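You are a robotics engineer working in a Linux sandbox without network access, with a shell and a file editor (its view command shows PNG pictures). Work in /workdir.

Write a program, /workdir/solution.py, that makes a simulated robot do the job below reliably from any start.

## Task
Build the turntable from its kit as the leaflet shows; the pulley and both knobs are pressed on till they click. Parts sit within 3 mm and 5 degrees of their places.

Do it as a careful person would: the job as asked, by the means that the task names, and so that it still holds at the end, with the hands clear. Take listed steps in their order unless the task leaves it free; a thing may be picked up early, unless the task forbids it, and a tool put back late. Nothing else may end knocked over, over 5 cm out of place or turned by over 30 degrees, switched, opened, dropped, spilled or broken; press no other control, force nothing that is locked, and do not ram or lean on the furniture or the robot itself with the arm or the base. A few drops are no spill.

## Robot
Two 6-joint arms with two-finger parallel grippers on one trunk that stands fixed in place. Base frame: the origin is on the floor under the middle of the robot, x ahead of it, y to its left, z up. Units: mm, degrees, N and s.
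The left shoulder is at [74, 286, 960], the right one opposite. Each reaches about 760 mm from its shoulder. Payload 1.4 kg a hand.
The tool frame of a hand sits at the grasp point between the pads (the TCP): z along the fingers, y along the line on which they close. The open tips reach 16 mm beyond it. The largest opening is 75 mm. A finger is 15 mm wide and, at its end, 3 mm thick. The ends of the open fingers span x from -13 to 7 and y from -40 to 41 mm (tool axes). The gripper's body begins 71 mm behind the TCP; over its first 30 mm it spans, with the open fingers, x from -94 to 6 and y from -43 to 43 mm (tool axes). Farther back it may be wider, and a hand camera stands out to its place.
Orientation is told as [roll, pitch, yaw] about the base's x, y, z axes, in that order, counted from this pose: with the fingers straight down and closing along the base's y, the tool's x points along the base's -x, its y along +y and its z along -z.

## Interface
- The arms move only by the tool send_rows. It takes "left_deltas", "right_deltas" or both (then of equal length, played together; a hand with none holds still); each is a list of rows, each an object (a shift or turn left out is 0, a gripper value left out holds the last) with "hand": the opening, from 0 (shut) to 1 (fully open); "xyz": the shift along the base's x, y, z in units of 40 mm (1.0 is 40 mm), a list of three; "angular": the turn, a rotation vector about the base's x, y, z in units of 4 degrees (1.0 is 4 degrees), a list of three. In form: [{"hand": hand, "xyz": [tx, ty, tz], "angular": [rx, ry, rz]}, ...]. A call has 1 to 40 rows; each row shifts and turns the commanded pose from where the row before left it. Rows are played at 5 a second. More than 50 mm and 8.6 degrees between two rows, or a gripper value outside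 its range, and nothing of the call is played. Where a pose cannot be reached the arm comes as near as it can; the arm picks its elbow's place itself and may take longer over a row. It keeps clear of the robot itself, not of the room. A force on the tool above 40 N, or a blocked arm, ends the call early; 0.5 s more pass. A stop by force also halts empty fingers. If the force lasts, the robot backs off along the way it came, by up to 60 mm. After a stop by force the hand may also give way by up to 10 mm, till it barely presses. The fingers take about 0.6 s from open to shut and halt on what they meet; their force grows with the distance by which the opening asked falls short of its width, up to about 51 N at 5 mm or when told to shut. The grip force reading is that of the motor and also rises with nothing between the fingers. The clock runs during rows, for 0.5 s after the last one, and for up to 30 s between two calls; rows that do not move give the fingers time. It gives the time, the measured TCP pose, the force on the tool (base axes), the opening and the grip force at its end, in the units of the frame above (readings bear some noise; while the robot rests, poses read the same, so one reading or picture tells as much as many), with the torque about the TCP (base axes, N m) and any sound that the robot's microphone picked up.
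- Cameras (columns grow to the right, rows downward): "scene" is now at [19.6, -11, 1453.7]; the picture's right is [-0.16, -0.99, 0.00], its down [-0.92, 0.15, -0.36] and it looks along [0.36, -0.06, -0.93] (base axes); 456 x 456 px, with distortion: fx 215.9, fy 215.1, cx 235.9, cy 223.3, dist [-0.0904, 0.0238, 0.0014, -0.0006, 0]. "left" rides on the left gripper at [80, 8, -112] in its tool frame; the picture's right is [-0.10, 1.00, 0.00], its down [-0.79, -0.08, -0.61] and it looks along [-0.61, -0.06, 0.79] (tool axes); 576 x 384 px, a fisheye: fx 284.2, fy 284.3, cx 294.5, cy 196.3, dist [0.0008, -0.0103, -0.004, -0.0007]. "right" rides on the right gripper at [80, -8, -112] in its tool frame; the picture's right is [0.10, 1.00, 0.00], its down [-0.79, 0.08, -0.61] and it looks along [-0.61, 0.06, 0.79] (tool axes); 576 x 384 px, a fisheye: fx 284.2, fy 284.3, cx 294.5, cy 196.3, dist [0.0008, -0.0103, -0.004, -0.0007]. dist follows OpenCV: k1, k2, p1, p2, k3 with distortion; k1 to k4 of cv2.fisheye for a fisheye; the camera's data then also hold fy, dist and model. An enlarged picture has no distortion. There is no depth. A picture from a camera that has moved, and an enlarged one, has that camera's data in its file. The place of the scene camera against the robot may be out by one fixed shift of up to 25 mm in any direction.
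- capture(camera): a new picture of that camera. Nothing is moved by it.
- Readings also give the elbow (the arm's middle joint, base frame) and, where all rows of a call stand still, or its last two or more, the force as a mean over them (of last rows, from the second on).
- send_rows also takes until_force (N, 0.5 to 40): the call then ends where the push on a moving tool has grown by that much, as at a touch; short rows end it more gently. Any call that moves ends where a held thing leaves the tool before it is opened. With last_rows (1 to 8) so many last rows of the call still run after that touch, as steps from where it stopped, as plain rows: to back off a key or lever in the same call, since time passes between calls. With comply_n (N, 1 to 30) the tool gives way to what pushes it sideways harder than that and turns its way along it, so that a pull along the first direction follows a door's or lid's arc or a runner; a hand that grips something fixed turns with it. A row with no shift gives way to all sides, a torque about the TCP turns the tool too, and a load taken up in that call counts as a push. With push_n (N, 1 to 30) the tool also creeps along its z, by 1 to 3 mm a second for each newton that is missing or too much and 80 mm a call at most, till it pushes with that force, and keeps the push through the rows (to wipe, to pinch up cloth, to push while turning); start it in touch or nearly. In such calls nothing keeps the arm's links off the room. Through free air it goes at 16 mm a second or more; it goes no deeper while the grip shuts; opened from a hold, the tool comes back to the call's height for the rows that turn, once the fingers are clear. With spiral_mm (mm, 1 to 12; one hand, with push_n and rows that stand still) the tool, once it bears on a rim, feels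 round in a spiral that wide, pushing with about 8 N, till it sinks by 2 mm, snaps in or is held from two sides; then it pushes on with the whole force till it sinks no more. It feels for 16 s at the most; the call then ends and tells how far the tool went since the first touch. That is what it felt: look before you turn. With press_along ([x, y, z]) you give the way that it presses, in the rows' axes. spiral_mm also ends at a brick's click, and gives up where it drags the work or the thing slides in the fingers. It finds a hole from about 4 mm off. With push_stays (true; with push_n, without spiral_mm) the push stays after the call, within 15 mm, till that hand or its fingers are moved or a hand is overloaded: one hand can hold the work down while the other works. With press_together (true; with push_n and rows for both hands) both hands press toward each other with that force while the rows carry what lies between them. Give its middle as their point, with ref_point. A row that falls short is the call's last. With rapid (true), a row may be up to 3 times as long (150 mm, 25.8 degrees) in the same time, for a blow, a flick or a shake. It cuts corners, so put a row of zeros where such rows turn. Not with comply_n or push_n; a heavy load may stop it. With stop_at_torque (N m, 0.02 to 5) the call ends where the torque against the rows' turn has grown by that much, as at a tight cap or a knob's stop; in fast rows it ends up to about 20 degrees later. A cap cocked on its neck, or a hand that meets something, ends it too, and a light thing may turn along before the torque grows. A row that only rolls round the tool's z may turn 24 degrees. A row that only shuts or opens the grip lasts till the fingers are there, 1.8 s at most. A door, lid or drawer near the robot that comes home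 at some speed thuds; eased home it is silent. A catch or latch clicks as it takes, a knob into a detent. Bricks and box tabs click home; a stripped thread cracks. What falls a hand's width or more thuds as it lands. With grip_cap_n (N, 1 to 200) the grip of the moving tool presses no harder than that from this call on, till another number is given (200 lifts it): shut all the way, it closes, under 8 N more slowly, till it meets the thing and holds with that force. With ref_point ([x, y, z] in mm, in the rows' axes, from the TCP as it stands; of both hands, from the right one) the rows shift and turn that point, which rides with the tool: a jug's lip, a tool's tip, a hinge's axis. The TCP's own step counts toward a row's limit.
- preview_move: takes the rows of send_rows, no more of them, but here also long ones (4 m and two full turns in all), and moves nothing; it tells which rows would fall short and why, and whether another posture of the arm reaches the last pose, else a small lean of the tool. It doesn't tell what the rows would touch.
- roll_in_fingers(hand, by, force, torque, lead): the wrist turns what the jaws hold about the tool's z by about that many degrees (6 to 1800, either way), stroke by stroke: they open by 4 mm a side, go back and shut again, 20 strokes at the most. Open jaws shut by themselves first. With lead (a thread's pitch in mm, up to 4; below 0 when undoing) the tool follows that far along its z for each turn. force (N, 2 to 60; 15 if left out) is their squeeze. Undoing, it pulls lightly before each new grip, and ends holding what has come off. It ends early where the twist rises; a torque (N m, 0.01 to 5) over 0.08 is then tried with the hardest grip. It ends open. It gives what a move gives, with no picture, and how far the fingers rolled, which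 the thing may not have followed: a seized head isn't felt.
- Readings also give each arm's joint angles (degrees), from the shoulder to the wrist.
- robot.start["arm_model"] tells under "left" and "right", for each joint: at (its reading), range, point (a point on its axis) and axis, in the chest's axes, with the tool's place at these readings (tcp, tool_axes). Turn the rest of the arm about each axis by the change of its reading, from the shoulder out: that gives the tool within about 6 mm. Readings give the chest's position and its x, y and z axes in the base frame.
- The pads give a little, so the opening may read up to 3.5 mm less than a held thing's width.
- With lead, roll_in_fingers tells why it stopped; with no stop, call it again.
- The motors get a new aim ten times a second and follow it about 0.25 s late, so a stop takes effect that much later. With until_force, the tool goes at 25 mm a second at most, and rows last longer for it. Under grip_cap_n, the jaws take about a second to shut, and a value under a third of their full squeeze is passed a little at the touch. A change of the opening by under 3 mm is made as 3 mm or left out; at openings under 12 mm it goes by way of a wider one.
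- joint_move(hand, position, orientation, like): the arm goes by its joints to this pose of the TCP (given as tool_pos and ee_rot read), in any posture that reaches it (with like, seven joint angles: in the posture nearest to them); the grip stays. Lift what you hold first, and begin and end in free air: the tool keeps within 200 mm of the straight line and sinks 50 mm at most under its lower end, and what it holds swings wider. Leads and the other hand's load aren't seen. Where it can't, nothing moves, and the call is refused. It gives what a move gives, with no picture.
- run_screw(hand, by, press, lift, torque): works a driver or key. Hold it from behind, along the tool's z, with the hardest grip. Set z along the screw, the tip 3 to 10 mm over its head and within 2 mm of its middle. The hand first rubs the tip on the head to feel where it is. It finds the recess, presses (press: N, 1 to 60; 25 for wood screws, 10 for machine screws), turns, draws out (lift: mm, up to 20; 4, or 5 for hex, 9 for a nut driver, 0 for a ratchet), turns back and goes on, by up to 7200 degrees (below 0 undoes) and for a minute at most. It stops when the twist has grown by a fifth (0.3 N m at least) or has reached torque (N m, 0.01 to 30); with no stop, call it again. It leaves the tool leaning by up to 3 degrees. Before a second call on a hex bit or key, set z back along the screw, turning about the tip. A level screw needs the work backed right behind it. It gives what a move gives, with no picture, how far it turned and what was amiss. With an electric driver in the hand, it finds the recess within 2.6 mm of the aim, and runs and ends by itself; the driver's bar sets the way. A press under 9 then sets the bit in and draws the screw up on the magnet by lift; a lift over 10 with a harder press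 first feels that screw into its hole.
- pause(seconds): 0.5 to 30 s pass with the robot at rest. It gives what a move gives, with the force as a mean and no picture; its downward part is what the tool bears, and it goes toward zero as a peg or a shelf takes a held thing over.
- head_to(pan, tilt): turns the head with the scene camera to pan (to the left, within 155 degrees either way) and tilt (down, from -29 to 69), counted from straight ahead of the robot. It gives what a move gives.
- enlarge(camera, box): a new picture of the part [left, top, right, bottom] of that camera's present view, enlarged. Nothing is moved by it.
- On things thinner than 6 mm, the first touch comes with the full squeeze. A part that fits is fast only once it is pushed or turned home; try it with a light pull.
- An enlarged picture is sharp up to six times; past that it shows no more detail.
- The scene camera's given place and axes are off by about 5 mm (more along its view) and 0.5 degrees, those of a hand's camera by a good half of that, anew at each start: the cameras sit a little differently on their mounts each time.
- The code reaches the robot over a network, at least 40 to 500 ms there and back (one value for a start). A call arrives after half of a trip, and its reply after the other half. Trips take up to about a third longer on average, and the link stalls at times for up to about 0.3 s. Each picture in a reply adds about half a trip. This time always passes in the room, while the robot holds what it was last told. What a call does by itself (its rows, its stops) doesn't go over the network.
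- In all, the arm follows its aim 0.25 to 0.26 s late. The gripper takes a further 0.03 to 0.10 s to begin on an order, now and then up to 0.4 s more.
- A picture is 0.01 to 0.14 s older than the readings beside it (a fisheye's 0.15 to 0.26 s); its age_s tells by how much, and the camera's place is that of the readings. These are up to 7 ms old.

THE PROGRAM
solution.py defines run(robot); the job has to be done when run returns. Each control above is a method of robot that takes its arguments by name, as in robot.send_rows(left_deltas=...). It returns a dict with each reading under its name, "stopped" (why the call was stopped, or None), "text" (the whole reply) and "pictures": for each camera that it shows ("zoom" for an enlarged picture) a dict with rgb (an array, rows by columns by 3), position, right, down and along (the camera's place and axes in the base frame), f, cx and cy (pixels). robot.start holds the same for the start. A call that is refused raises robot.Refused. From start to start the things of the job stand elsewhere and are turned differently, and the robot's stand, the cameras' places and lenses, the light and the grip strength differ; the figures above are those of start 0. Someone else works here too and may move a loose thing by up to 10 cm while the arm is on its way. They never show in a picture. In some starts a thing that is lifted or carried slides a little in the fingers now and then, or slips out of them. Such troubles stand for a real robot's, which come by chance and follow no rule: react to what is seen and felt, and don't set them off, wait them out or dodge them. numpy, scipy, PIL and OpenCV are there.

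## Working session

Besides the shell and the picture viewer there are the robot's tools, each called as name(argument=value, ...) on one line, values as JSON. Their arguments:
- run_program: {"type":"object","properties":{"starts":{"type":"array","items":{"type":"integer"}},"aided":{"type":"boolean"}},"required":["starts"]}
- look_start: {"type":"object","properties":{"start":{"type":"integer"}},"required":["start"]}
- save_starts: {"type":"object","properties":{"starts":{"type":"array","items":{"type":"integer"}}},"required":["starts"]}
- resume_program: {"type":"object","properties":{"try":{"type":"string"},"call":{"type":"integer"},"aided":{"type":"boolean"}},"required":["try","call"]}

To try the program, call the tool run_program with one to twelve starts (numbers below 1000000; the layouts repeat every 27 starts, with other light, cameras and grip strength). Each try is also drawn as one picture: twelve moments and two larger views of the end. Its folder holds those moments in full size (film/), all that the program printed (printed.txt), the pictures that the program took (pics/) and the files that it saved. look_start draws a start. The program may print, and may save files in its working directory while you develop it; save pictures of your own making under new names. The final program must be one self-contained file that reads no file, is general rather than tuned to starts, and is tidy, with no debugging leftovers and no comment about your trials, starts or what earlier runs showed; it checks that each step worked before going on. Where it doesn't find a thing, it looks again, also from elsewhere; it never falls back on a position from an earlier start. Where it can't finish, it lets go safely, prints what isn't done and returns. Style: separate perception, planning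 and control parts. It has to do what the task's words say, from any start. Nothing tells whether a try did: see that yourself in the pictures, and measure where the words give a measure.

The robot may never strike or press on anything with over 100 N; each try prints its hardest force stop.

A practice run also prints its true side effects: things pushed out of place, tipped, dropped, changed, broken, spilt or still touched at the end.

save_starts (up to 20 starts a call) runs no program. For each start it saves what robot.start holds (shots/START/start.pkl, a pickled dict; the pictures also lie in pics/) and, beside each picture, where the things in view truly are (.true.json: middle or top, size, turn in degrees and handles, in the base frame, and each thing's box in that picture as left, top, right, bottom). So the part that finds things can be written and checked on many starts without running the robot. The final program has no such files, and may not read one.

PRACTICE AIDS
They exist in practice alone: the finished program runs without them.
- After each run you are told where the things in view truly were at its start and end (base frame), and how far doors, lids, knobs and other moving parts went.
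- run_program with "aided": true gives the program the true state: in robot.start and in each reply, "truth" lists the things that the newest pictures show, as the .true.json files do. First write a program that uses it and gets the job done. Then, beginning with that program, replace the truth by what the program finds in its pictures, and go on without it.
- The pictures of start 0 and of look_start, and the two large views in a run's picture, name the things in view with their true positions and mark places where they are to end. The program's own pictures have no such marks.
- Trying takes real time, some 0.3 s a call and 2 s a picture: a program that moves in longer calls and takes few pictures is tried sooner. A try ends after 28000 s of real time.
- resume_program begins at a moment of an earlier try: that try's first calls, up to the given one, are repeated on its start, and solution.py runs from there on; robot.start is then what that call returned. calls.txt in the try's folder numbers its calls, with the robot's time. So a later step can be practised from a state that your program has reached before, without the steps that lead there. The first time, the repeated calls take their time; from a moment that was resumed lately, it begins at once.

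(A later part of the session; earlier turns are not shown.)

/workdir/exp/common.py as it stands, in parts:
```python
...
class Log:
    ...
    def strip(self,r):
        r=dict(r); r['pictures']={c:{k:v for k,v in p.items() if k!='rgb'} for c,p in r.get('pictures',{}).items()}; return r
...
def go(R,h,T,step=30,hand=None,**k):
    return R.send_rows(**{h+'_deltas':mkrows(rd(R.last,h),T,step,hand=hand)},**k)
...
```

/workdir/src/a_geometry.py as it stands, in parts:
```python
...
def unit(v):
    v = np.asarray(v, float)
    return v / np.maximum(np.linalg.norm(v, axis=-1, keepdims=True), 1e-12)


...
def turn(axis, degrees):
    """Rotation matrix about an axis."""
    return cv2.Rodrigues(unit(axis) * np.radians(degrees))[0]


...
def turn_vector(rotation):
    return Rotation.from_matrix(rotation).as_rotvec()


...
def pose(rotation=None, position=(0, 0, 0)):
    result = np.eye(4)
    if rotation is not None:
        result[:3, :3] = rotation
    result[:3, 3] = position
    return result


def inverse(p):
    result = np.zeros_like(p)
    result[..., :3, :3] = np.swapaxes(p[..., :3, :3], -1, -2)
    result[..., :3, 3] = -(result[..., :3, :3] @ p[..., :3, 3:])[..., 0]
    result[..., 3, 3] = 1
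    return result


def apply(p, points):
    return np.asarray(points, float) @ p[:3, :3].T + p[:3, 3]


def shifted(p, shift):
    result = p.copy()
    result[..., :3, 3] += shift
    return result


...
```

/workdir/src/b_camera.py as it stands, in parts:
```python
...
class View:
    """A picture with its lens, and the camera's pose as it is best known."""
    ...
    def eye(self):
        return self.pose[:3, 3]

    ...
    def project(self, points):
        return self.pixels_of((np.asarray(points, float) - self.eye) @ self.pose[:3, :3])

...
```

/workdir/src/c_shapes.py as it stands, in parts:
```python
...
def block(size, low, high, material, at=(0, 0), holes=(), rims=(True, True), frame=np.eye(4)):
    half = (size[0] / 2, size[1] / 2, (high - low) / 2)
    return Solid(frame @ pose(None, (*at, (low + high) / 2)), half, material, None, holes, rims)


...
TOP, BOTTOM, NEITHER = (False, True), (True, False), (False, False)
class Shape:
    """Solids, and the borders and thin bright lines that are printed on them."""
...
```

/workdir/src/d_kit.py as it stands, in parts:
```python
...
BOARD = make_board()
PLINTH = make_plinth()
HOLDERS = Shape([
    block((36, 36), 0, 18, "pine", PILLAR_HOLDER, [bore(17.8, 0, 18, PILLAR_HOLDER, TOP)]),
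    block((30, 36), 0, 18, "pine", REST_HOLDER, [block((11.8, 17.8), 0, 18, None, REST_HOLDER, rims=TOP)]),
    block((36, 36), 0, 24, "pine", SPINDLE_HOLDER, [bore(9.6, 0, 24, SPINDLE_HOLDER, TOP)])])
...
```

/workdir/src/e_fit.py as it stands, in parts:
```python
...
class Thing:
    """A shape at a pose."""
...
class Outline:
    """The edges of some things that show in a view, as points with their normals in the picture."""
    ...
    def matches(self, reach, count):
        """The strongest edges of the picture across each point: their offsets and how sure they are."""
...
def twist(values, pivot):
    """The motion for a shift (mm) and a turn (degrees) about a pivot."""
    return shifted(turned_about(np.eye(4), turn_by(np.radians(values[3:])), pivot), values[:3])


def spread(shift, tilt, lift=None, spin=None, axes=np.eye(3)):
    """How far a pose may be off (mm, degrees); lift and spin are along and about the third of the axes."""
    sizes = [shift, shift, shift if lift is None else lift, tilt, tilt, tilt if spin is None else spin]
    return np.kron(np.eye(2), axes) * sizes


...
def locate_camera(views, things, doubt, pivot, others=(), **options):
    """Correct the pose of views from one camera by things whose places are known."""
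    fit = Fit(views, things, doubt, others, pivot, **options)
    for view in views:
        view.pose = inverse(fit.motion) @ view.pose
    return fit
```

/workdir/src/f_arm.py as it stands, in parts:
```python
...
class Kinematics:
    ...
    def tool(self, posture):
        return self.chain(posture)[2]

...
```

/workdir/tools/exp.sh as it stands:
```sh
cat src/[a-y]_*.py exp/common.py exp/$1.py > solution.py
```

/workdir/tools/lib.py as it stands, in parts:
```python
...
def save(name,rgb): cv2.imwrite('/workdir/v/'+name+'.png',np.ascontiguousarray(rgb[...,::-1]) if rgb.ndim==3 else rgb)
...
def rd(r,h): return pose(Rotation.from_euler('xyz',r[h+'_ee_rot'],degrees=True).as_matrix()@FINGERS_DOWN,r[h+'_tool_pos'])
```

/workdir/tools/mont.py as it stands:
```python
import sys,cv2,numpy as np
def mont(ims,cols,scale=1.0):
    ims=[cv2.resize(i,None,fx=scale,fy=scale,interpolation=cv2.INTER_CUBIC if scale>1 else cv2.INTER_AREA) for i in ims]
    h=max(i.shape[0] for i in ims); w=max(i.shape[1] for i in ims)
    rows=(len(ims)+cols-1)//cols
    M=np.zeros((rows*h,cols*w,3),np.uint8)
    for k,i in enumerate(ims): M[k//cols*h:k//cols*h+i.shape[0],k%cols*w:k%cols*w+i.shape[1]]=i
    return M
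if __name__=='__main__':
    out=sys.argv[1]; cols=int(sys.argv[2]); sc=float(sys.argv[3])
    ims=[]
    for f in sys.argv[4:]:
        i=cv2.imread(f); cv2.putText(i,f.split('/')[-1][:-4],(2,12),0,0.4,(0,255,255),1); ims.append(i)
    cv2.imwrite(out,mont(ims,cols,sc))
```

View /workdir/v/m.png

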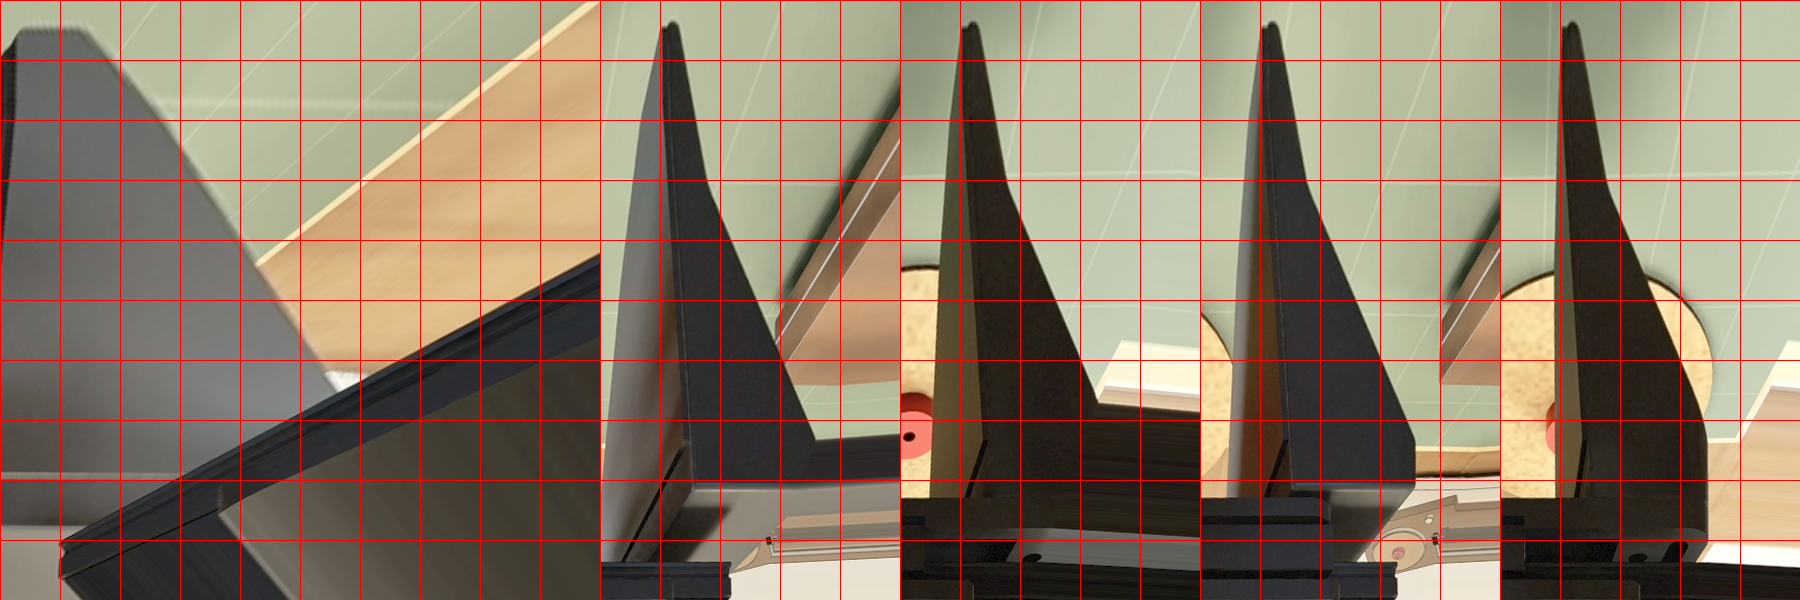

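```bash
cd /workdir && cat > /tmp/a.py <<'E'
import sys; sys.path.insert(0,'tools')
from cal import *
G,O=pickle.load(open('runs/008_start0/grip.pkl','rb')); M=pickle.load(open('/tmp/M.pkl','rb'))
def fingers(g,u0=0.3,u1=3.2,u2=8.0,u3=20.,zt=16.3,xb=-4,xc=-39,uc=2.9):
    B=[]
    for s in(-1,1):
        P=lambda x,u,z:(x,s*(g/2+u),z)
        B+=[(P(6.5,u1,15),P(6.5,u2,-11)),(P(6.5,u2,-11),P(6.5,u3,-40)),(P(6.5,1.2,zt),P(6.5,2.6,zt)),(P(6.5,u0,15.5),P(xb,u0,15.5)),(P(xb,u0,15.5),P(xc,uc,-22))]
    return Shape([block((.01,.01),-200,-199.99,'x',rims=NEITHER)],B)
for h in('left','right'):
    R=[]
    for s in range(27):
        S=pickle.load(open(f'shots/{s}/start.pkl','rb')); v=View(S['pictures'][h]); v.pose=M[h].copy()
        sh=fingers(S[h+'_finger_gap']); sh.middle=np.zeros(3)
        f=locate_camera([v],[Thing(sh,np.eye(4))],spread(4,0.5),np.zeros(3),step=1.5,tries=4000)
        R.append(np.r_[-f.motion[:3,3],np.degrees(turn_vector(f.motion[:3,:3])),f.score])
    R=np.array(R); print(h); print(R[:8]); print('mean',R.mean(0),'sd',R.std(0))
    for o in O:
        if o['h']==h:
            v=View(o['zoom']); v.pose=M[h].copy(); sh=fingers(o['read'][h+'_finger_gap']); sh.middle=np.zeros(3)
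            f=locate_camera([v],[Thing(sh,np.eye(4))],spread(4,0.5),np.zeros(3),step=1.5,tries=4000); print(-f.motion[:3,3],np.degrees(turn_vector(f.motion[:3,:3])),f.score)
E
python3 /tmp/a.py
```

```text
left
[[ 0.76  0.04 -2.05 -0.11  0.1   0.12  0.87]
 [-0.94 -0.93  4.05 -0.03  0.17  0.37  0.85]
 [-5.8  -1.6  12.91  0.25  0.48  0.63  0.85]
 [-5.15  5.82  4.04 -0.24  0.11 -0.18  0.88]
 [ 0.08 -1.48  1.24 -0.11  0.31 -0.05  0.79]
 [-1.55  0.3   1.71 -0.32 -0.25 -0.01  0.9 ]
 [ 0.46 -0.52 -0.98 -0.52  0.36 -0.53  0.87]
 [-3.4   5.98 -0.62 -0.07  0.22  0.27  0.82]]
mean [-3.48  2.03  3.06 -0.04  0.29  0.19  0.86] sd [3.05 2.25 3.21 0.21 0.24 0.37 0.03]
[ 1.02 -0.08 -4.37] [-0.16  1.    0.29] 0.7286937875520962
[ 2.57  0.12 -7.71] [-0.17  1.54  0.21] 0.6558930191928292
[-2.1  -0.1   6.02] [ 1.28 -1.54  3.11] 0.7574208568116454
[ 14.14   1.19 -17.41] [ 0.21 -0.71  1.4 ] 0.537395248002527
right
[[ 1.13  0.06 -2.61 -0.18  0.28 -0.4   0.86]
 [-1.8  -0.86  2.75 -0.43  0.08 -0.75  0.86]
 [ 0.67 -1.66 -3.9  -0.46  0.09 -0.27  0.86]
 [-7.82 -1.33  5.6  -0.41  0.24 -0.33  0.81]
 [-1.15  0.07  0.07  0.22  0.2   0.26  0.83]
 [-2.   -2.11  0.55 -0.26  0.66 -0.3   0.85]
 [-0.41 -1.62 -2.51 -0.11 -0.06 -0.2   0.88]
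 [ 0.47 -1.54  0.36 -0.6   0.09 -0.61  0.8 ]]
mean [-2.13 -0.02  1.53 -0.19  0.24 -0.27  0.85] sd [2.16 1.43 2.74 0.25 0.19 0.38 0.02]
[ 1.41  0.32 -4.97] [-0.4   1.12 -1.18] 0.7048894285337343
[ 0.82 -0.55 -2.22] [0.96 0.06 2.18] 0.691328446320417
[ 2.54 -0.39 -5.46] [0.46 0.72 1.13] 0.7384877690693162
[ 13.67  -1.79 -16.58] [-0.69 -0.74 -3.35] 0.6394896753175405
```

```bash
cd /workdir && cat > /tmp/a.py <<'E'
import sys; sys.path.insert(0,'tools')
from cal import *
from scipy.optimize import least_squares
G,O=pickle.load(open('runs/008_start0/grip.pkl','rb')); M=pickle.load(open('/tmp/M.pkl','rb'))
for h in M: M[h]=shifted(M[h],[-0.8,0,-1])
def segs(g,u0,u1,u2,u3,zt,xb,xc,u4):
    B=[]; x=5.7
    for s in(-1,1):
        P=lambda x,u,z:(x,s*(g/2+u),z)
        B+=[(P(x,u1,13.5),P(x,u2,-11)),(P(x,u4,-13),P(x,u3,-40)),(P(x,1.5,zt),P(x,2.3,zt)),(P(x,u0,14.5),P(xb,u0,14.5)),(P(xb,u0,14.5),P(xc,u0+2.5,-22))]
    return np.array(B)
x=np.r_[0.2,3.2,8,20,15.3,-4,-39,8.5,np.zeros(12)]; x0=x.copy()
V=[View(o['zoom']) for o in O]
def pts(x):
    out=[]
    for o,v in zip(O,V):
        h=o['h']; k=8+6*(h=='right'); v.pose=twist(x[k:k+6],np.array([5,0,14]))@M[h]; g=o['read'][h+'_finger_gap']
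        S=segs(g,*x[:8]); P=[];N=[]
        for i,(a,b) in enumerate(S):
            if g<40 and i%5>2: continue
            n=3 if i%5==2 else 20
            p=a+np.linspace(.05,.95,n)[:,None]*(b-a); u=v.project(p); P.append(u); N.append(unit(v.project(p+.01*unit(b-a))-u)[:,::-1]*(1,-1))
        out.append((np.vstack(P),np.vstack(N)))
    return out
for reach in (6,4,2,2):
    T=[]
    for v,(p,n) in zip(V,pts(x)):
        o=Outline.__new__(Outline); o.view=v;o.pixels=p;o.normals=n;o.thin=np.zeros(len(p),bool); pl,tr=o.matches(reach,1); T.append((p+pl*n,n,tr[:,0]))
    res=lambda x: np.concatenate([((p-t)*n).sum(1)*w for (p,_),(t,n,w) in zip(pts(x),T)]+[(x-x0)*np.r_[[.1]*8,[.1]*3,[2]*3,[.1]*3,[2]*3]])
    f=least_squares(res,x,loss='soft_l1',f_scale=0.3); x=f.x; print(x,np.median(np.abs(f.fun)))
for h,k in(('left',8),('right',14)): M[h]=twist(x[k:k+6],np.array([5,0,14]))@M[h]
pickle.dump(M,open('/tmp/M2.pkl','wb'))
def fingers(g):
    sh=Shape([block((.01,.01),-200,-199.99,'x',rims=NEITHER)],list(segs(g,*x[:8]))); sh.middle=np.zeros(3); return sh
for h in('left','right'):
    R=[]
    for s in range(27):
        S=pickle.load(open(f'shots/{s}/start.pkl','rb')); v=View(S['pictures'][h]); v.pose=inverse(rd(S,h))@v.told
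        f=locate_camera([v],[Thing(fingers(S[h+'_finger_gap']),np.eye(4))],spread(4,0.3),np.array([5,0,14]),step=1.5,tries=4000)
        R.append(np.r_[-(apply(f.motion,[5,0,14])-[5,0,14]),np.degrees(turn_vector(f.motion[:3,:3])),f.score,v.eye])
    R=np.array(R); print(h); print(R[:1]); print('mean',R.mean(0),'sd',R.std(0))
    for o in O[:6]:
        if o['h']==h:
            v=View(o['zoom']); v.pose=inverse(rd(o['read'],h))@v.told
            f=locate_camera([v],[Thing(fingers(o['read'][h+'_finger_gap']),np.eye(4))],spread(4,0.3),np.array([5,0,14]),step=1.5,tries=4000); print(-(apply(f.motion,[5,0,14])-[5,0,14]),np.degrees(turn_vector(f.motion[:3,:3])),f.score)
E
python3 /tmp/a.py
```

```text
[ -0.11   2.64   7.15  19.13  14.73  -6.85 -45.16   7.64  -1.08  -0.14   1.09   0.04   0.03  -0.15  -0.85   0.05   0.7    0.12  -0.05   0.34] 0.23683962085547441
[ -0.22   2.41   6.85  18.81  14.33  -7.85 -45.03   7.32  -1.56  -0.17   1.56  -0.03   0.09  -0.21  -1.33   0.09   1.11   0.24  -0.03   0.48] 0.3479620658796936
[ -0.22   3.23   7.52  19.48  16.21  -6.79 -44.27   8.26  -0.44  -0.11   1.58   0.09   0.53  -0.08  -0.14  -0.01   1.05   0.04   0.48   0.19] 0.11744889776086703
[ -0.2    3.26   7.55  19.47  16.3   -6.76 -44.28   8.27  -0.36  -0.1    1.5    0.09   0.59  -0.08  -0.08  -0.04   0.95   0.03   0.53   0.15] 0.08260854308458179
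left
[[   3.56   -1.55   -3.38    0.03   -0.89    0.05    0.94   82.01    5.84 -115.17]]
mean [  -0.4     0.47    1.91    0.08   -0.77    0.21    0.9    78.21    7.63 -109.81] sd [3.03 2.19 3.17 0.19 0.27 0.16 0.03 3.01 2.04 3.14]
[ 3.76 -1.8  -4.23] [ 0.11 -0.72  0.06] 0.9095186541825524
[ 4.18 -1.73 -5.15] [ 0.07 -0.45  0.07] 0.8899848172997649
[ 4.71 -1.62 -6.92] [ 0.1  -0.09  0.02] 0.7761369856490161
right
[[   5.09    0.26   -0.9    -0.15   -0.71   -0.59    0.93   82.15   -6.96 -114.18]]
mean [   1.69   -0.01    3.02   -0.17   -0.8    -0.38    0.9    78.93   -7.15 -110.08] sd [2.18 1.39 2.67 0.19 0.2  0.18 0.03 1.98 1.25 2.77]
[ 4.68 -0.37 -2.14] [-0.22 -0.67 -0.69] 0.8691159160264882
[ 5.12 -0.18 -2.85] [-0.13 -0.37 -0.74] 0.8414475602488433
[3.4  0.08 1.37] [ 0.4  -1.15  0.6 ] 0.8775899148442199
```

```bash
cd /workdir && cat > exp/e5.py <<'E'
def main(R):
    TR=R.start['truth']
    B=np.array([t for t in TR if 'board' in t['name']][0]['centre'],float); B[2]=759
    P=[t for t in TR if 'plinth' in t['name']][0]
    pl=Thing(PLINTH,pose(turn(Z,P['yaw']),[P['centre'][0]-B[0],P['centre'][1]-B[1],0]),'plinth')
    base=[Thing(BOARD,np.eye(4)),Thing(HOLDERS,np.eye(4)),pl]
    h='right'; out=[]; rng=np.random.default_rng(1)
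    def look():
        pic=R.capture(camera=h)['pictures'][h]; v=View(pic); v.pose=shifted(v.told,-B)
        locate_camera([v],base,spread(8,3),v.eye,tries=6000); f=locate_camera([v],base,spread(3,1),v.eye,tries=500)
        out.append(dict(h=h,pic=pic,pose=v.pose,read=R.strip(R.last),score=f.score,tag=R.tag))
        return shifted(v.pose@inverse(v.told)@rd(R.last,h),B)
    def rows(ds,**k): return R.send_rows(right_deltas=[{'xyz':(np.array(d,float)/40).tolist()} for d in ds],**k)
    go(R,'left',tool([200,520,1000]),45)
    c=B+pl.pose[:3,3]
    go(R,h,tool(c+[-30,-70,200],20,30),45,hand=1); go(R,h,tool(c+[-30,-70,110],20,30)); R.tag='fingers'; R.pause(seconds=.5); look()
    out[-1]['zoom']=R.enlarge(camera=h,box=[180,100,410,330])['pictures']['zoom']
    for k,(p,tilt) in enumerate([((-30,-70,110),30),((-100,-70,120),5)]):
        T=tool(c+p,20,tilt); R.tag='go'; go(R,h,T,hand=0)
        for mode in 'abcdef':
            for i in range(10):
                d=rng.normal(size=3)*(1,1,0); R.tag=mode+str(k)
                if mode=='a': rows([d])
                if mode=='b': rows([d,0*d,0*d,0*d]); R.tag='look'; k==0 and look()
                if mode=='c': rows([d+4*Z,-2*Z,-2*Z])
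                if mode=='d': rows([-2*Z]*4); R.tag='look'; k==0 and i<4 and look(); R.tag='up'+str(k); go(R,h,T); R.tag='look'; k==0 and i<4 and look()
                if mode=='e': rows([-2*Z])
                if mode=='f': rows([-0.5*Z]*16,until_force=20); R.tag='up'+str(k); go(R,h,T)
            R.tag='go'; go(R,h,T)
        for i in range(4): R.tag='pause'; R.pause(seconds=1)
        for i in range(4): R.tag='zero'; rows([0*Z])
    for tilt in (30,0,-15):
        T=tool(c+[-80,-30,85],20,tilt); R.tag='go'; go(R,h,T); go(R,h,T); R.pause(seconds=.5); A=look()
        gap=apply(A,[[6,0,15],[-6,0,15]])[:,2].min()-799
        rows([-(gap-6)/6*Z]*6)
        for i in range(6): R.tag='touch%d'%tilt; rows([-2*Z]); R.pause(seconds=.5); look()
        R.tag='go'; rows([10*Z]*4)
    pickle.dump(out,open('cal.pkl','wb')); print(' '*3000)
E
sh tools/exp.sh e5
```

```text
(no output)
```

run_program(starts=[0,13,29,52], aided=true)

```text
start 0: the program ran to its end; ended at 366 s after 286 calls; force stops 0; side effects: none; picture: runs/009_start0/film.png
truly, at the start (base frame, mm): turntable plinth middle [415.0, -50.0, 797.0], turned -90.0 degrees; brass bearing middle [266.0, -79.0, 774.0], turned 109.0 degrees; steel spindle middle [363.0, -488.0, 793.0], turned -41.0 degrees; spoked platter middle [345.0, 250.0, 766.0], turned -90.0 degrees; cork mat middle [597.0, 272.0, 766.0], turned -176.0 degrees; record weight middle [303.0, -277.0, 772.0], turned 92.0 degrees; blue motor middle [593.0, -129.0, 782.0], turned 33.0 degrees; idler wheel middle [470.0, -474.0, 764.0], turned 28.0 degrees; arm pillar middle [358.0, -238.0, 796.0], turned 12.0 degrees; arm rest middle [450.0, -320.0, 793.0], turned -90.0 degrees; tone arm middle [536.0, -353.0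, 771.0], turned 0.0 degrees; counterweight ring middle [591.0, -256.0, 766.0], turned 155.0 degrees; brass pulley middle [409.0, -369.0, 767.0], turned -46.0 degrees; cream knob middle [251.0, -184.0, 767.0], turned -123.0 degrees; cream knob middle [488.0, -344.0, 767.0], turned -62.0 degrees; turntable kit board middle [435.0, -50.0, 766.0], turned -90.0 degrees
truly, at the end (base frame, mm): turntable plinth middle [415.0, -50.0, 797.0], turned -90.0 degrees; brass bearing middle [266.0, -79.0, 774.0], turned 109.0 degrees; steel spindle middle [363.0, -488.0, 793.0], turned -41.0 degrees; spoked platter middle [345.0, 250.0, 766.0], turned -90.0 degrees; cork mat middle [597.0, 272.0, 766.0], turned -176.0 degrees; record weight middle [303.0, -277.0, 772.0], turned 92.0 degrees; blue motor middle [593.0, -129.0, 782.0], turned 33.0 degrees; idler wheel middle [470.0, -474.0, 764.0], turned 28.0 degrees; arm pillar middle [358.0, -238.0, 796.0], turned 12.0 degrees; arm rest middle [450.0, -320.0, 793.0], turned -90.0 degrees; tone arm middle [536.0, -353.0, 771.0], turned 0.0 degrees; counterweight ring middle [591.0, -256.0, 766.0], turned 155.0 degrees; brass pulley middle [409.0, -369.0, 767.0], turned -46.0 degrees; cream knob middle [251.0, -184.0, 767.0], turned -123.0 degrees; cream knob middle [488.0, -344.0, 767.0], turned -62.0 degrees; turntable kit board middle [435.0, -50.0, 766.0], turned -90.0 degrees

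start 13: the program ran to its end; ended at 413 s after 286 calls; force stops 0; side effects: none; picture: runs/009_start13/film.png
truly, at the start (base frame, mm): turntable plinth middle [463.0, -11.0, 797.0], turned -87.0 degrees; brass bearing middle [251.0, 103.0, 774.0], turned -117.0 degrees; steel spindle middle [377.0, -209.0, 770.0], turned -78.0 degrees; spoked platter middle [345.0, 300.0, 766.0], turned -90.0 degrees; cork mat middle [628.0, 308.0, 766.0], turned 75.0 degrees; record weight middle [269.0, -421.0, 772.0], turned -177.0 degrees; blue motor middle [347.0, -477.0, 766.0], turned -4.0 degrees; idler wheel middle [612.0, -344.0, 764.0], turned 91.0 degrees; arm pillar middle [253.0, -156.0, 796.0], turned -14.0 degrees; arm rest middle [450.0, -270.0, 793.0], turned -90.0 degrees; tone arm middle [536.0, -303.0, 771.0], turned 0.0 degrees; counterweight ring middle [293.0, -79.0, 766.0], turned -99.0 degrees; brass pulley middle [246.0, -296.0, 767.0], turned 117.0 degrees; cream knob middle [381.0, -364.0, 767.0], turned 156.0 degrees; cream knob middle [596.0, -263.0, 767.0], turned -68.0 degrees; turntable kit board middle [435.0, 0.0, 766.0], turned -90.0 degrees
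truly, at the end (base frame, mm): turntable plinth middle [463.0, -11.0, 797.0], turned -87.0 degrees; brass bearing middle [251.0, 103.0, 774.0], turned -117.0 degrees; steel spindle middle [377.0, -209.0, 770.0], turned -78.0 degrees; spoked platter middle [345.0, 300.0, 766.0], turned -90.0 degrees; cork mat middle [628.0, 308.0, 766.0], turned 75.0 degrees; record weight middle [269.0, -421.0, 772.0], turned -177.0 degrees; blue motor middle [347.0, -477.0, 766.0], turned -4.0 degrees; idler wheel middle [612.0, -344.0, 764.0], turned 91.0 degrees; arm pillar middle [253.0, -156.0, 796.0], turned -14.0 degrees; arm rest middle [450.0, -270.0, 793.0], turned -90.0 degrees; tone arm middle [536.0, -303.0, 771.0], turned 0.0 degrees; counterweight ring middle [293.0, -79.0, 766.0], turned -99.0 degrees; brass pulley middle [246.0, -296.0, 767.0], turned 117.0 degrees; cream knob middle [381.0, -364.0, 767.0], turned 156.0 degrees; cream knob middle [596.0, -263.0, 767.0], turned -68.0 degrees; turntable kit board middle [435.0, 0.0, 766.0], turned -90.0 degrees

start 29: the program ran to its end; ended at 378 s after 286 calls; force stops 0; side effects: none; picture: runs/009_start29/film.png
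truly, at the start (base frame, mm): turntable plinth middle [465.0, 50.0, 797.0], turned -90.0 degrees; brass bearing middle [402.0, -203.0, 774.0], turned 15.0 degrees; steel spindle middle [463.0, -299.0, 793.0], turned -109.0 degrees; spoked platter middle [395.0, 350.0, 766.0], turned -90.0 degrees; cork mat middle [659.0, 337.0, 766.0], turned -89.0 degrees; record weight middle [298.0, -227.0, 772.0], turned 69.0 degrees; blue motor middle [462.0, -237.0, 782.0], turned -81.0 degrees; idler wheel middle [364.0, -369.0, 764.0], turned -49.0 degrees; arm pillar middle [635.0, 22.0, 796.0], turned 153.0 degrees; arm rest middle [500.0, -220.0, 793.0], turned -90.0 degrees; tone arm middle [586.0, -253.0, 771.0], turned 0.0 degrees; counterweight ring middle [306.0, -88.0, 766.0], turned -76.0 degrees; brass pulley middle [299.0, -157.0, 767.0], turned -52.0 degrees; cream knob middle [573.0, -411.0, 762.0], turned -166.0 degrees; cream knob middle [377.0, -129.0, 767.0], turned -161.0 degrees; turntable kit board middle [485.0, 50.0, 766.0], turned -90.0 degrees
truly, at the end (base frame, mm): turntable plinth middle [465.0, 50.0, 797.0], turned -90.0 degrees; brass bearing middle [402.0, -203.0, 774.0], turned 15.0 degrees; steel spindle middle [463.0, -299.0, 793.0], turned -109.0 degrees; spoked platter middle [395.0, 350.0, 766.0], turned -90.0 degrees; cork mat middle [659.0, 337.0, 766.0], turned -89.0 degrees; record weight middle [298.0, -227.0, 772.0], turned 69.0 degrees; blue motor middle [462.0, -237.0, 782.0], turned -81.0 degrees; idler wheel middle [364.0, -369.0, 764.0], turned -49.0 degrees; arm pillar middle [635.0, 22.0, 796.0], turned 153.0 degrees; arm rest middle [500.0, -220.0, 793.0], turned -90.0 degrees; tone arm middle [586.0, -253.0,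 771.0], turned 0.0 degrees; counterweight ring middle [306.0, -88.0, 766.0], turned -76.0 degrees; brass pulley middle [299.0, -157.0, 767.0], turned -52.0 degrees; cream knob middle [573.0, -411.0, 762.0], turned -166.0 degrees; cream knob middle [377.0, -129.0, 767.0], turned -161.0 degrees; turntable kit board middle [485.0, 50.0, 766.0], turned -90.0 degrees

start 52: the program ran to its end; ended at 346 s after 286 calls; force stops 0; side effects: none; picture: runs/009_start52/film.png
truly, at the start (base frame, mm): turntable plinth middle [465.0, 50.0, 797.0], turned -90.0 degrees; brass bearing middle [299.0, 83.0, 774.0], turned 133.0 degrees; steel spindle middle [344.0, -375.0, 793.0], turned -31.0 degrees; spoked platter middle [395.0, 350.0, 766.0], turned -90.0 degrees; cork mat middle [585.0, 374.0, 766.0], turned 96.0 degrees; record weight middle [312.0, -283.0, 772.0], turned 9.0 degrees; blue motor middle [637.0, -143.0, 782.0], turned -76.0 degrees; idler wheel middle [297.0, -106.0, 764.0], turned 108.0 degrees; arm pillar middle [439.0, -226.0, 796.0], turned 166.0 degrees; arm rest middle [500.0, -220.0, 793.0], turned -90.0 degrees; tone arm middle [596.0, -288.0, 771.0], turned -154.0 degrees; counterweight ring middle [285.0, -196.0, 762.0], turned 176.0 degrees; brass pulley middle [275.0, -168.0, 757.0], turned 92.0 degrees; cream knob middle [348.0, -157.0, 767.0], turned -63.0 degrees; cream knob middle [414.0, -147.0, 767.0], turned 118.0 degrees; turntable kit board middle [485.0, 50.0, 766.0], turned -90.0 degrees
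truly, at the end (base frame, mm): turntable plinth middle [465.0, 50.0, 797.0], turned -90.0 degrees; brass bearing middle [299.0, 83.0, 774.0], turned 133.0 degrees; steel spindle middle [344.0, -375.0, 793.0], turned -31.0 degrees; spoked platter middle [395.0, 350.0, 766.0], turned -90.0 degrees; cork mat middle [585.0, 374.0, 766.0], turned 96.0 degrees; record weight middle [312.0, -283.0, 772.0], turned 9.0 degrees; blue motor middle [637.0, -143.0, 782.0], turned -76.0 degrees; idler wheel middle [297.0, -106.0, 764.0], turned 108.0 degrees; arm pillar middle [439.0, -226.0, 796.0], turned 166.0 degrees; arm rest middle [500.0, -220.0, 793.0], turned -90.0 degrees; tone arm middle [596.0, -288.0, 771.0], turned -154.0 degrees; counterweight ring middle [285.0, -196.0, 762.0], turned 176.0 degrees; brass pulley middle [275.0, -168.0, 757.0], turned 92.0 degrees; cream knob middle [348.0, -157.0, 767.0], turned -63.0 degrees; cream knob middle [414.0, -147.0, 767.0], turned 118.0 degrees; turntable kit board middle [485.0, 50.0, 766.0], turned -90.0 degrees
```

```bash
cd /workdir && cat > /tmp/a.py <<'E'
import sys; sys.path.insert(0,'tools')
from cal import *
from collections import defaultdict
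h='right'
for s in (0,13,29,52):
    L=pickle.load(open(f'runs/009_start{s}/log.pkl','rb')); prev=L[0][2]; D=defaultdict(list)
    for n,k,r,tag in L[1:]:
        if h+'_tool_pos' not in r: continue
        d=np.sum([x['xyz'] for x in k.get('right_deltas',[{'xyz':[0,0,0]}])],0)*40
        a,b=rd(prev,h),rd(r,h)
        D[tag].append(np.r_[d,b[:3,3]-a[:3,3]-d,np.degrees(turn_vector(b[:3,:3]@a[:3,:3].T)),r[h+'_wrist_force']]); prev=r
    print('start',s)
    for t in D:
        if t and t[0] in 'abcdefupz' and t!='fingers':
            A=np.array(D[t]); print(t,'err mean',A[:,3:6].mean(0),'sd',A[:,3:6].std(0),'rot',A[:,6:9].mean(0),A[:,6:9].std(0),'F',A[:,9:].mean(0).round(),A[:,9:].std(0).round())
E
python3 /tmp/a.py | sed 's/  */ /g'
```

```text
start 0
a0 err mean [ 0.25 0.2 -0.09] sd [0.62 0.69 0.68] rot [0.01 0. 0.03] [0.06 0.12 0.06] F [ 0. -1. 0.] [1. 1. 1.]
b0 err mean [-0.06 -0.11 -0.12] sd [0.56 0.4 0.49] rot [-0.02 0.01 -0.02] [0.07 0.05 0.06] F [-0. 0. 0.] [1. 1. 0.]
c0 err mean [ 0.19 -0. 0.1 ] sd [0.68 0.65 0.84] rot [-0. 0. -0.01] [0.07 0.05 0.1 ] F [-0. -0. 1.] [1. 0. 1.]
d0 err mean [-0.28 -0.25 0.86] sd [0.48 0.62 0.82] rot [-0.05 0.01 0.02] [0.05 0.13 0.08] F [-0. -0. 0.] [1. 1. 0.]
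up0 err mean [ 0.31 0.26 -0.86] sd [0.57 0.53 0.6 ] rot [ 0.05 -0.09 0.01] [0.2 0.27 0.23] F [ 0. 0. -1.] [1. 1. 0.]
e0 err mean [ 0. -0.04 0.17] sd [0.51 0.32 0.75] rot [-0.01 0.01 -0. ] [0.04 0.05 0.04] F [-0. 0. 1.] [1. 0. 0.]
f0 err mean [-0.55 -0.13 0.59] sd [0.77 1.02 0.77] rot [-0.08 0.13 -0.03] [0.06 0.07 0.09] F [ 0. -0. 0.] [0. 0. 0.]
pause err mean [0. 0. 0.01] sd [0. 0. 0.03] rot [-0. -0. -0.01] [0. 0. 0.03] F [-0. -0. -0.] [0. 1. 1.]
zero err mean [0. 0. 0.] sd [0. 0. 0.] rot [0. 0. 0.] [0. 0. 0.] F [-1. -0. -0.] [1. 0. 0.]
a1 err mean [-0.1 -0.02 0.07] sd [0.86 0.4 0.46] rot [-0.01 0.04 -0.01] [0.04 0.11 0.11] F [-0. 0. -0.] [1. 1. 0.]
b1 err mean [-0.11 0.05 0.02] sd [0.45 0.42 0.61] rot [-0. -0. -0.02] [0.06 0.08 0.06] F [ 0. 1. -0.] [1. 0. 0.]
c1 err mean [-0.14 0.09 -0.03] sd [0.86 0.44 0.61] rot [0. 0. 0.] [0.02 0.06 0.1 ] F [-0. 0. 0.] [1. 1. 0.]
d1 err mean [0.03 0.01 1.38] sd [0.73 0.6 0.42] rot [ 0.04 0. -0.03] [0.06 0.06 0.14] F [0. 0. 1.] [1. 0. 0.]
up1 err mean [ 0.03 0.09 -1.54] sd [0.66 0.73 0.71] rot [-0.02 -0.02 0.04] [0.23 0.31 0.33] F [ 0. 0. -1.] [1. 1. 0.]
e1 err mean [ 0. -0.12 0.03] sd [0.41 0.32 0.7 ] rot [ 0. 0. -0.02] [0.05 0.06 0.06] F [-1. -0. 0.] [1. 1. 1.]
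f1 err mean [ 0. -0.02 1.57] sd [0.76 0.83 0.95] rot [ 0.02 0.03 -0.03] [0.12 0.07 0.08] F [-0. 0. 0.] [1. 1. 0.]
start 13
a0 err mean [ 0.05 -0.05 -0.17] sd [0.62 0.37 0.33] rot [-0.01 0.04 0.01] [0.05 0.05 0.04] F [ 0. 0. -0.] [1. 1. 0.]
b0 err mean [0.06 0.06 0.08] sd [0.31 0.46 0.86] rot [ 0. 0. -0.02] [0.09 0.14 0.12] F [ 0. 0. -0.] [1. 0. 0.]
c0 err mean [-0.04 0.05 0. ] sd [0.44 0.48 0.9 ] rot [ 0.02 0.01 -0.01] [0.05 0.06 0.07] F [0. 0. 0.] [1. 1. 1.]
d0 err mean [0.43 0.4 2.16] sd [0.4 0.62 0.45] rot [ 0.04 -0.12 0. ] [0.05 0.07 0.05] F [-0. 0. 1.] [0. 1. 1.]
up0 err mean [-0.16 -0.13 -2.26] sd [0.52 0.53 0.53] rot [-0.07 0.08 -0.01] [0.23 0.18 0.08] F [ 0. -0. -1.] [1. 1. 1.]
e0 err mean [-0.01 -0.09 0.29] sd [0.38 0.39 0.65] rot [ 0. -0.01 -0.01] [0.05 0.05 0.05] F [ 0. -0. 1.] [1. 0. 0.]
f0 err mean [-0.06 -0.13 2.45] sd [0.53 0.64 0.75] rot [ 0.08 -0.04 -0.01] [0.05 0.04 0.05] F [ 0. -0. 0.] [0. 0. 1.]
pause err mean [ 0.01 0. -0.01] sd [0.03 0. 0.03] rot [0. 0. 0.] [0. 0. 0.] F [ 0. -0. -0.] [0. 0. 1.]
zero err mean [0. 0. 0.] sd [0. 0. 0.] rot [0. 0. 0.] [0. 0. 0.] F [ 0. -0. -0.] [1. 0. 0.]
a1 err mean [ 0.01 -0.02 -0.1 ] sd [0.61 0.53 0.45] rot [-0.02 0. -0.03] [0.1 0.08 0.06] F [ 0. -0. -0.] [1. 1. 0.]
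b1 err mean [-0.11 -0.02 -0.04] sd [0.61 0.54 0.19] rot [-0.02 0.02 -0.02] [0.04 0.07 0.04] F [1. 0. 0.] [1. 1. 0.]
c1 err mean [-0.06 0.06 -0.07] sd [0.45 0.45 0.57] rot [-0. -0. -0.01] [0.05 0.09 0.07] F [0. 0. 0.] [1. 1. 0.]
d1 err mean [0.27 0.21 1.55] sd [0.39 0.29 0.56] rot [ 0.07 -0.09 0.01] [0.06 0.06 0.03] F [-0. -0. 0.] [0. 1. 0.]
up1 err mean [-0.17 -0.14 -1.53] sd [0.49 0.39 0.7 ] rot [-0.05 0.08 0.01] [0.28 0.27 0.22] F [ 0. 0. -0.] [1. 1. 1.]
e1 err mean [0. 0.03 0.14] sd [0.62 0.34 0.62] rot [-0.01 -0. -0. ] [0.07 0.04 0.04] F [-0. -0. 0.] [1. 0. 0.]
f1 err mean [ 0.04 -0.06 1.59] sd [0.43 0.4 0.94] rot [ 0.01 -0.06 -0.01] [0.04 0.08 0.1 ] F [-0. 0. 0.] [1. 1. 0.]
start 29
a0 err mean [ 0.04 -0.19 -0.22] sd [0.55 0.5 0.44] rot [-0. 0.01 0.02] [0.05 0.05 0.07] F [0. 0. 0.] [1. 1. 1.]
b0 err mean [-0.04 0.02 -0.02] sd [0.44 0.33 0.67] rot [-0.03 0.02 -0.01] [0.05 0.09 0.1 ] F [-0. 0. 0.] [1. 1. 1.]
c0 err mean [-0.12 -0.05 -0.01] sd [0.84 0.66 0.49] rot [ 0. -0.01 0. ] [0.07 0.09 0.05] F [0. 0. 0.] [1. 0. 0.]
d0 err mean [ 0.26 -0.01 2.32] sd [0.54 0.85 0.77] rot [ 0.01 -0.09 0.02] [0.1 0.12 0.12] F [-0. 0. 0.] [1. 1. 0.]
up0 err mean [-0.06 0.05 -2.28] sd [0.54 0.57 0.58] rot [-0.03 0.04 -0.01] [0.22 0.17 0.15] F [ 0. 0. -1.] [1. 1. 0.]
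e0 err mean [-0.09 -0.08 0.08] sd [0.71 0.49 0.86] rot [-0. 0.01 0. ] [0.03 0.08 0.06] F [ 0. -0. 0.] [1. 0. 0.]
f0 err mean [0.12 0.15 2.08] sd [0.65 0.79 0.74] rot [0.01 0. 0.01] [0.09 0.06 0.06] F [-0. -0. 0.] [1. 0. 1.]
pause err mean [0. 0. 0.] sd [0. 0. 0.] rot [0. 0. 0.] [0. 0. 0.] F [ 0. -0. -0.] [0. 1. 1.]
zero err mean [0. 0. 0.] sd [0. 0. 0.] rot [0. 0. 0.] [0. 0. 0.] F [ 0. 0. -1.] [0. 0. 0.]
a1 err mean [-0.12 0.02 -0.18] sd [0.6 0.24 0.72] rot [-0.01 0.01 -0.02] [0.1 0.12 0.09] F [0. 0. 0.] [1. 1. 1.]
b1 err mean [-0.1 0.06 -0.13] sd [0.36 0.33 0.55] rot [ 0.02 0.02 -0.02] [0.1 0.05 0.04] F [ 0. 0. -0.] [1. 1. 1.]
c1 err mean [-0.03 -0.06 -0.12] sd [0.82 0.73 0.63] rot [-0.02 0.02 -0.01] [0.09 0.09 0.08] F [0. 1. 0.] [1. 1. 0.]
d1 err mean [0.22 0.04 1.95] sd [0.85 0.85 0.74] rot [-0.02 -0.02 -0.06] [0.13 0.09 0.12] F [-0. -0. 0.] [1. 1. 0.]
up1 err mean [ 0.11 0.13 -1.7 ] sd [0.52 0.53 0.7 ] rot [ 0.01 -0.01 0.05] [0.22 0.22 0.27] F [-0. -0. -0.] [1. 1. 1.]
e1 err mean [-0.26 -0.14 0.07] sd [0.47 0.48 0.62] rot [-0.02 0.02 -0. ] [0.06 0.1 0.08] F [0. 0. 0.] [1. 1. 0.]
f1 err mean [-0.2 -0.37 1.35] sd [0.69 1.2 0.59] rot [ 0. 0.02 -0.01] [0.05 0.09 0.12] F [-0. 0. 0.] [1. 1. 0.]
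start 52
a0 err mean [0.08 0.03 0.03] sd [0.53 0.8 0.84] rot [0.01 0. 0.02] [0.08 0.1 0.05] F [ 0. 0. -0.] [1. 1. 1.]
b0 err mean [ 0.16 -0.07 -0.01] sd [0.64 0.48 0.38] rot [-0.02 0. -0.01] [0.08 0.09 0.07] F [ 0. 0. -0.] [1. 1. 0.]
c0 err mean [-0.02 0.04 0.27] sd [0.47 0.38 0.74] rot [ 0.02 -0. -0. ] [0.08 0.08 0.06] F [ 0. -0. 0.] [1. 0. 1.]
d0 err mean [-0.22 -0.22 2.13] sd [0.66 1.01 0.56] rot [-0. -0.01 0.01] [0.07 0.07 0.1 ] F [0. 0. 0.] [1. 0. 1.]
up0 err mean [ 0.28 0.12 -2.08] sd [0.62 0.66 0.88] rot [ 0.02 -0.02 -0.03] [0.26 0.22 0.24] F [-0. -0. -0.] [1. 1. 0.]
e0 err mean [-0.14 -0.07 0.07] sd [0.5 0.81 0.44] rot [-0.01 0.02 0.01] [0.04 0.05 0.07] F [-0. -0. 0.] [1. 1. 1.]
f0 err mean [-0.24 0.06 2.08] sd [0.71 0.87 0.77] rot [-0.02 0.05 0.02] [0.07 0.08 0.08] F [ 0. -0. 0.] [1. 0. 0.]
pause err mean [-0.01 -0. -0.01] sd [0.03 0.05 0.03] rot [0. 0. 0.] [0. 0. 0.] F [ 0. 0. -0.] [1. 1. 0.]
zero err mean [0. 0. 0.] sd [0. 0. 0.] rot [0. 0. 0.] [0. 0. 0.] F [ 1. 0. -0.] [1. 0. 1.]
a1 err mean [-0.21 0.26 0.01] sd [0.51 0.71 0.66] rot [-0.01 -0. -0.02] [0.09 0.1 0.09] F [-0. -0. -0.] [1. 1. 0.]
b1 err mean [-0.03 -0.04 0.01] sd [0.44 0.37 0.56] rot [-0.02 0.02 -0.01] [0.07 0.08 0.07] F [ 0. 0. -0.] [1. 1. 0.]
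c1 err mean [-0.02 0.08 -0.09] sd [0.7 0.7 1.11] rot [-0.02 0.02 0.04] [0.06 0.1 0.09] F [0. 1. 0.] [1. 1. 1.]
d1 err mean [-0.14 -0.22 1.32] sd [0.53 0.59 0.76] rot [-0.03 0.04 0.01] [0.13 0.07 0.06] F [0. 1. 0.] [1. 1. 0.]
up1 err mean [ 0.26 0.41 -1.66] sd [0.55 0.43 0.6 ] rot [ 0.02 -0.04 0.01] [0.17 0.2 0.22] F [ 0. -0. -0.] [1. 1. 1.]
e1 err mean [0.14 0.04 0.26] sd [0.52 0.47 1. ] rot [-0. -0. -0.01] [0.08 0.09 0.05] F [-0. -0. 0.] [1. 1. 1.]
f1 err mean [-0.41 -0.44 1.72] sd [0.89 0.49 0.82] rot [-0.04 0.03 0.02] [0.05 0.06 0.07] F [-1. -0. 0.] [1. 1. 1.]
```

```bash
cd /workdir && cat > /tmp/a.py <<'E'
import sys; sys.path.insert(0,'tools')
from cal import *
import matplotlib; matplotlib.use('Agg'); import matplotlib.pyplot as plt
h='right'
fig,ax=plt.subplots(4,1,figsize=(17,11))
for a_,s in zip(ax,(0,13,29,52)):
    L=pickle.load(open(f'runs/009_start{s}/log.pkl','rb')); cmd=rd(L[0][2],h)[:3,3].copy(); E=[];tags=[]
    for n,k,r,tag in L[1:]:
        if h+'_tool_pos' not in r: continue
        cmd=cmd+np.sum([x['xyz'] for x in k.get('right_deltas',[{'xyz':[0,0,0]}])],0)*40
        E.append(rd(r,h)[:3,3]-cmd); tags.append(tag)
    a_.plot(E,'.-'); a_.grid()
    seen=set()
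    for i,t in enumerate(tags):
        if t not in seen: a_.text(i,0,str(t)); seen.add(t)
plt.tight_layout(); plt.savefig('v/m.png',dpi=90)
E
python3 /tmp/a.py
```

```text
Traceback (most recent call last):
  File "/tmp/a.py", line 3, in <module>
    import matplotlib; matplotlib.use('Agg'); import matplotlib.pyplot as plt
    ^^^^^^^^^^^^^^^^^
ModuleNotFoundError: No module named 'matplotlib'
```

View /workdir/v/m.png

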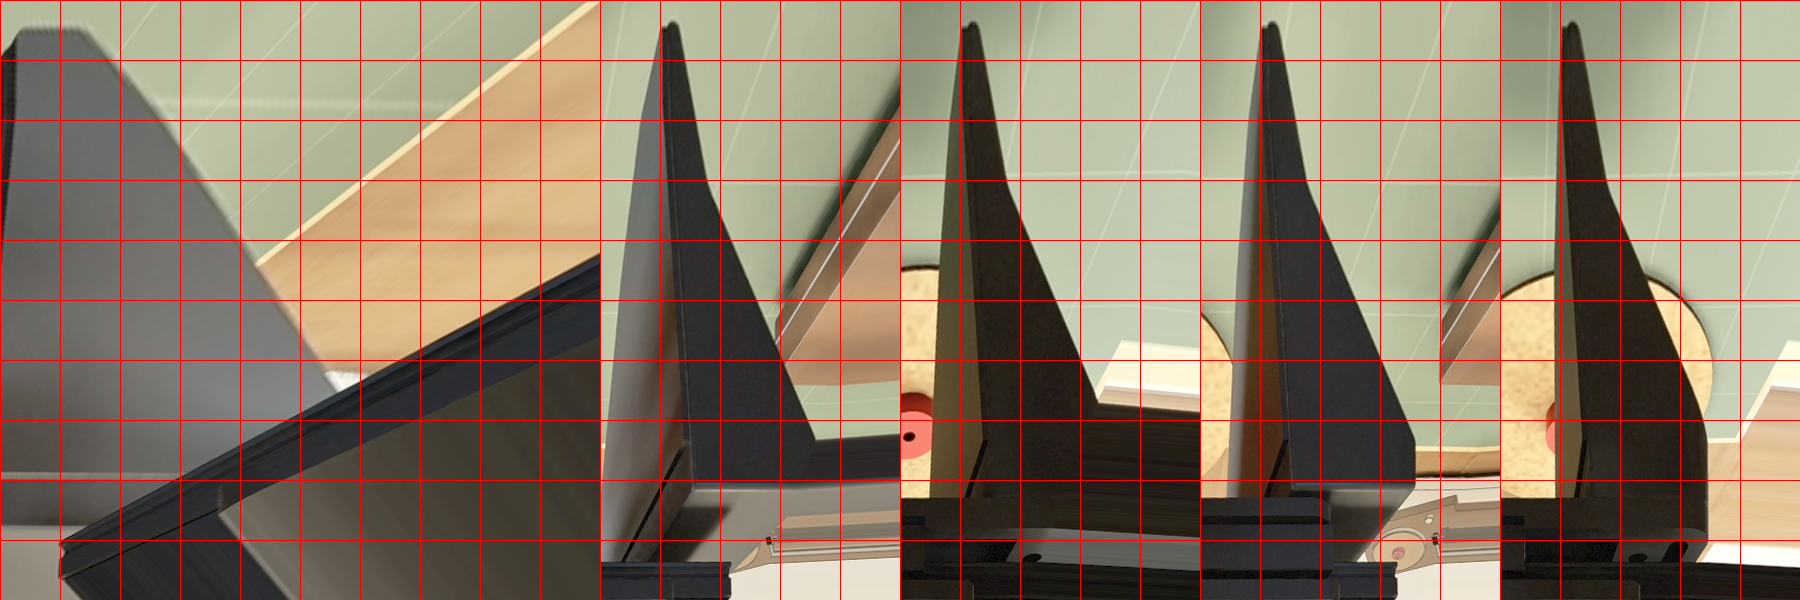

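```bash
cd /workdir && cat >> tools/lib.py <<'E'
def plot(E,labels=(),size=(1700,250),lim=None):
    E=np.array(E,float).reshape(len(E),-1); W,H=size; im=np.full((H,W,3),255,np.uint8); lo,hi=(E.min(),E.max()) if lim is None else lim
    fy=lambda y:H-8-(y-lo)/(hi-lo+1e-9)*(H-16); xs=np.linspace(30,W-5,len(E)); st=10**np.floor(np.log10((hi-lo)/1.5+1e-9))
    for y in np.arange(np.ceil(lo/st)*st,hi+1e-9,st): cv2.line(im,(0,int(fy(y))),(W,int(fy(y))),(210,210,210)); cv2.putText(im,'%g'%round(y,4),(0,int(fy(y))),0,.35,(0,0,0))
    for k in range(E.shape[1]): cv2.polylines(im,[np.c_[xs,fy(E[:,k])].astype(np.int32)],False,[(220,0,0),(0,160,0),(0,0,255),(0,0,0),(200,0,200),(0,170,170)][k%6],1,cv2.LINE_AA)
    for i,t in labels: cv2.putText(im,str(t),(int(xs[i]),10),0,.35,(0,0,0)); cv2.line(im,(int(xs[i]),0),(int(xs[i]),H),(230,230,230))
    return im
E
cat > /tmp/a.py <<'E'
import sys; sys.path.insert(0,'tools')
from cal import *
h='right'; ims=[]
for s in (0,13,29,52):
    L=pickle.load(open(f'runs/009_start{s}/log.pkl','rb')); cmd=rd(L[0][2],h)[:3,3].copy(); E=[];tags={}
    for n,k,r,tag in L[1:]:
        if h+'_tool_pos' not in r: continue
        cmd=cmd+np.sum([x['xyz'] for x in k.get('right_deltas',[{'xyz':[0,0,0]}])],0)*40
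        tags.setdefault(tag,len(E)); E.append(rd(r,h)[:3,3]-cmd)
    ims.append(plot(E,[(i,t) for t,i in tags.items()]))
save('m',np.vstack(ims))
E
python3 /tmp/a.py
```

```text
(no output)
```

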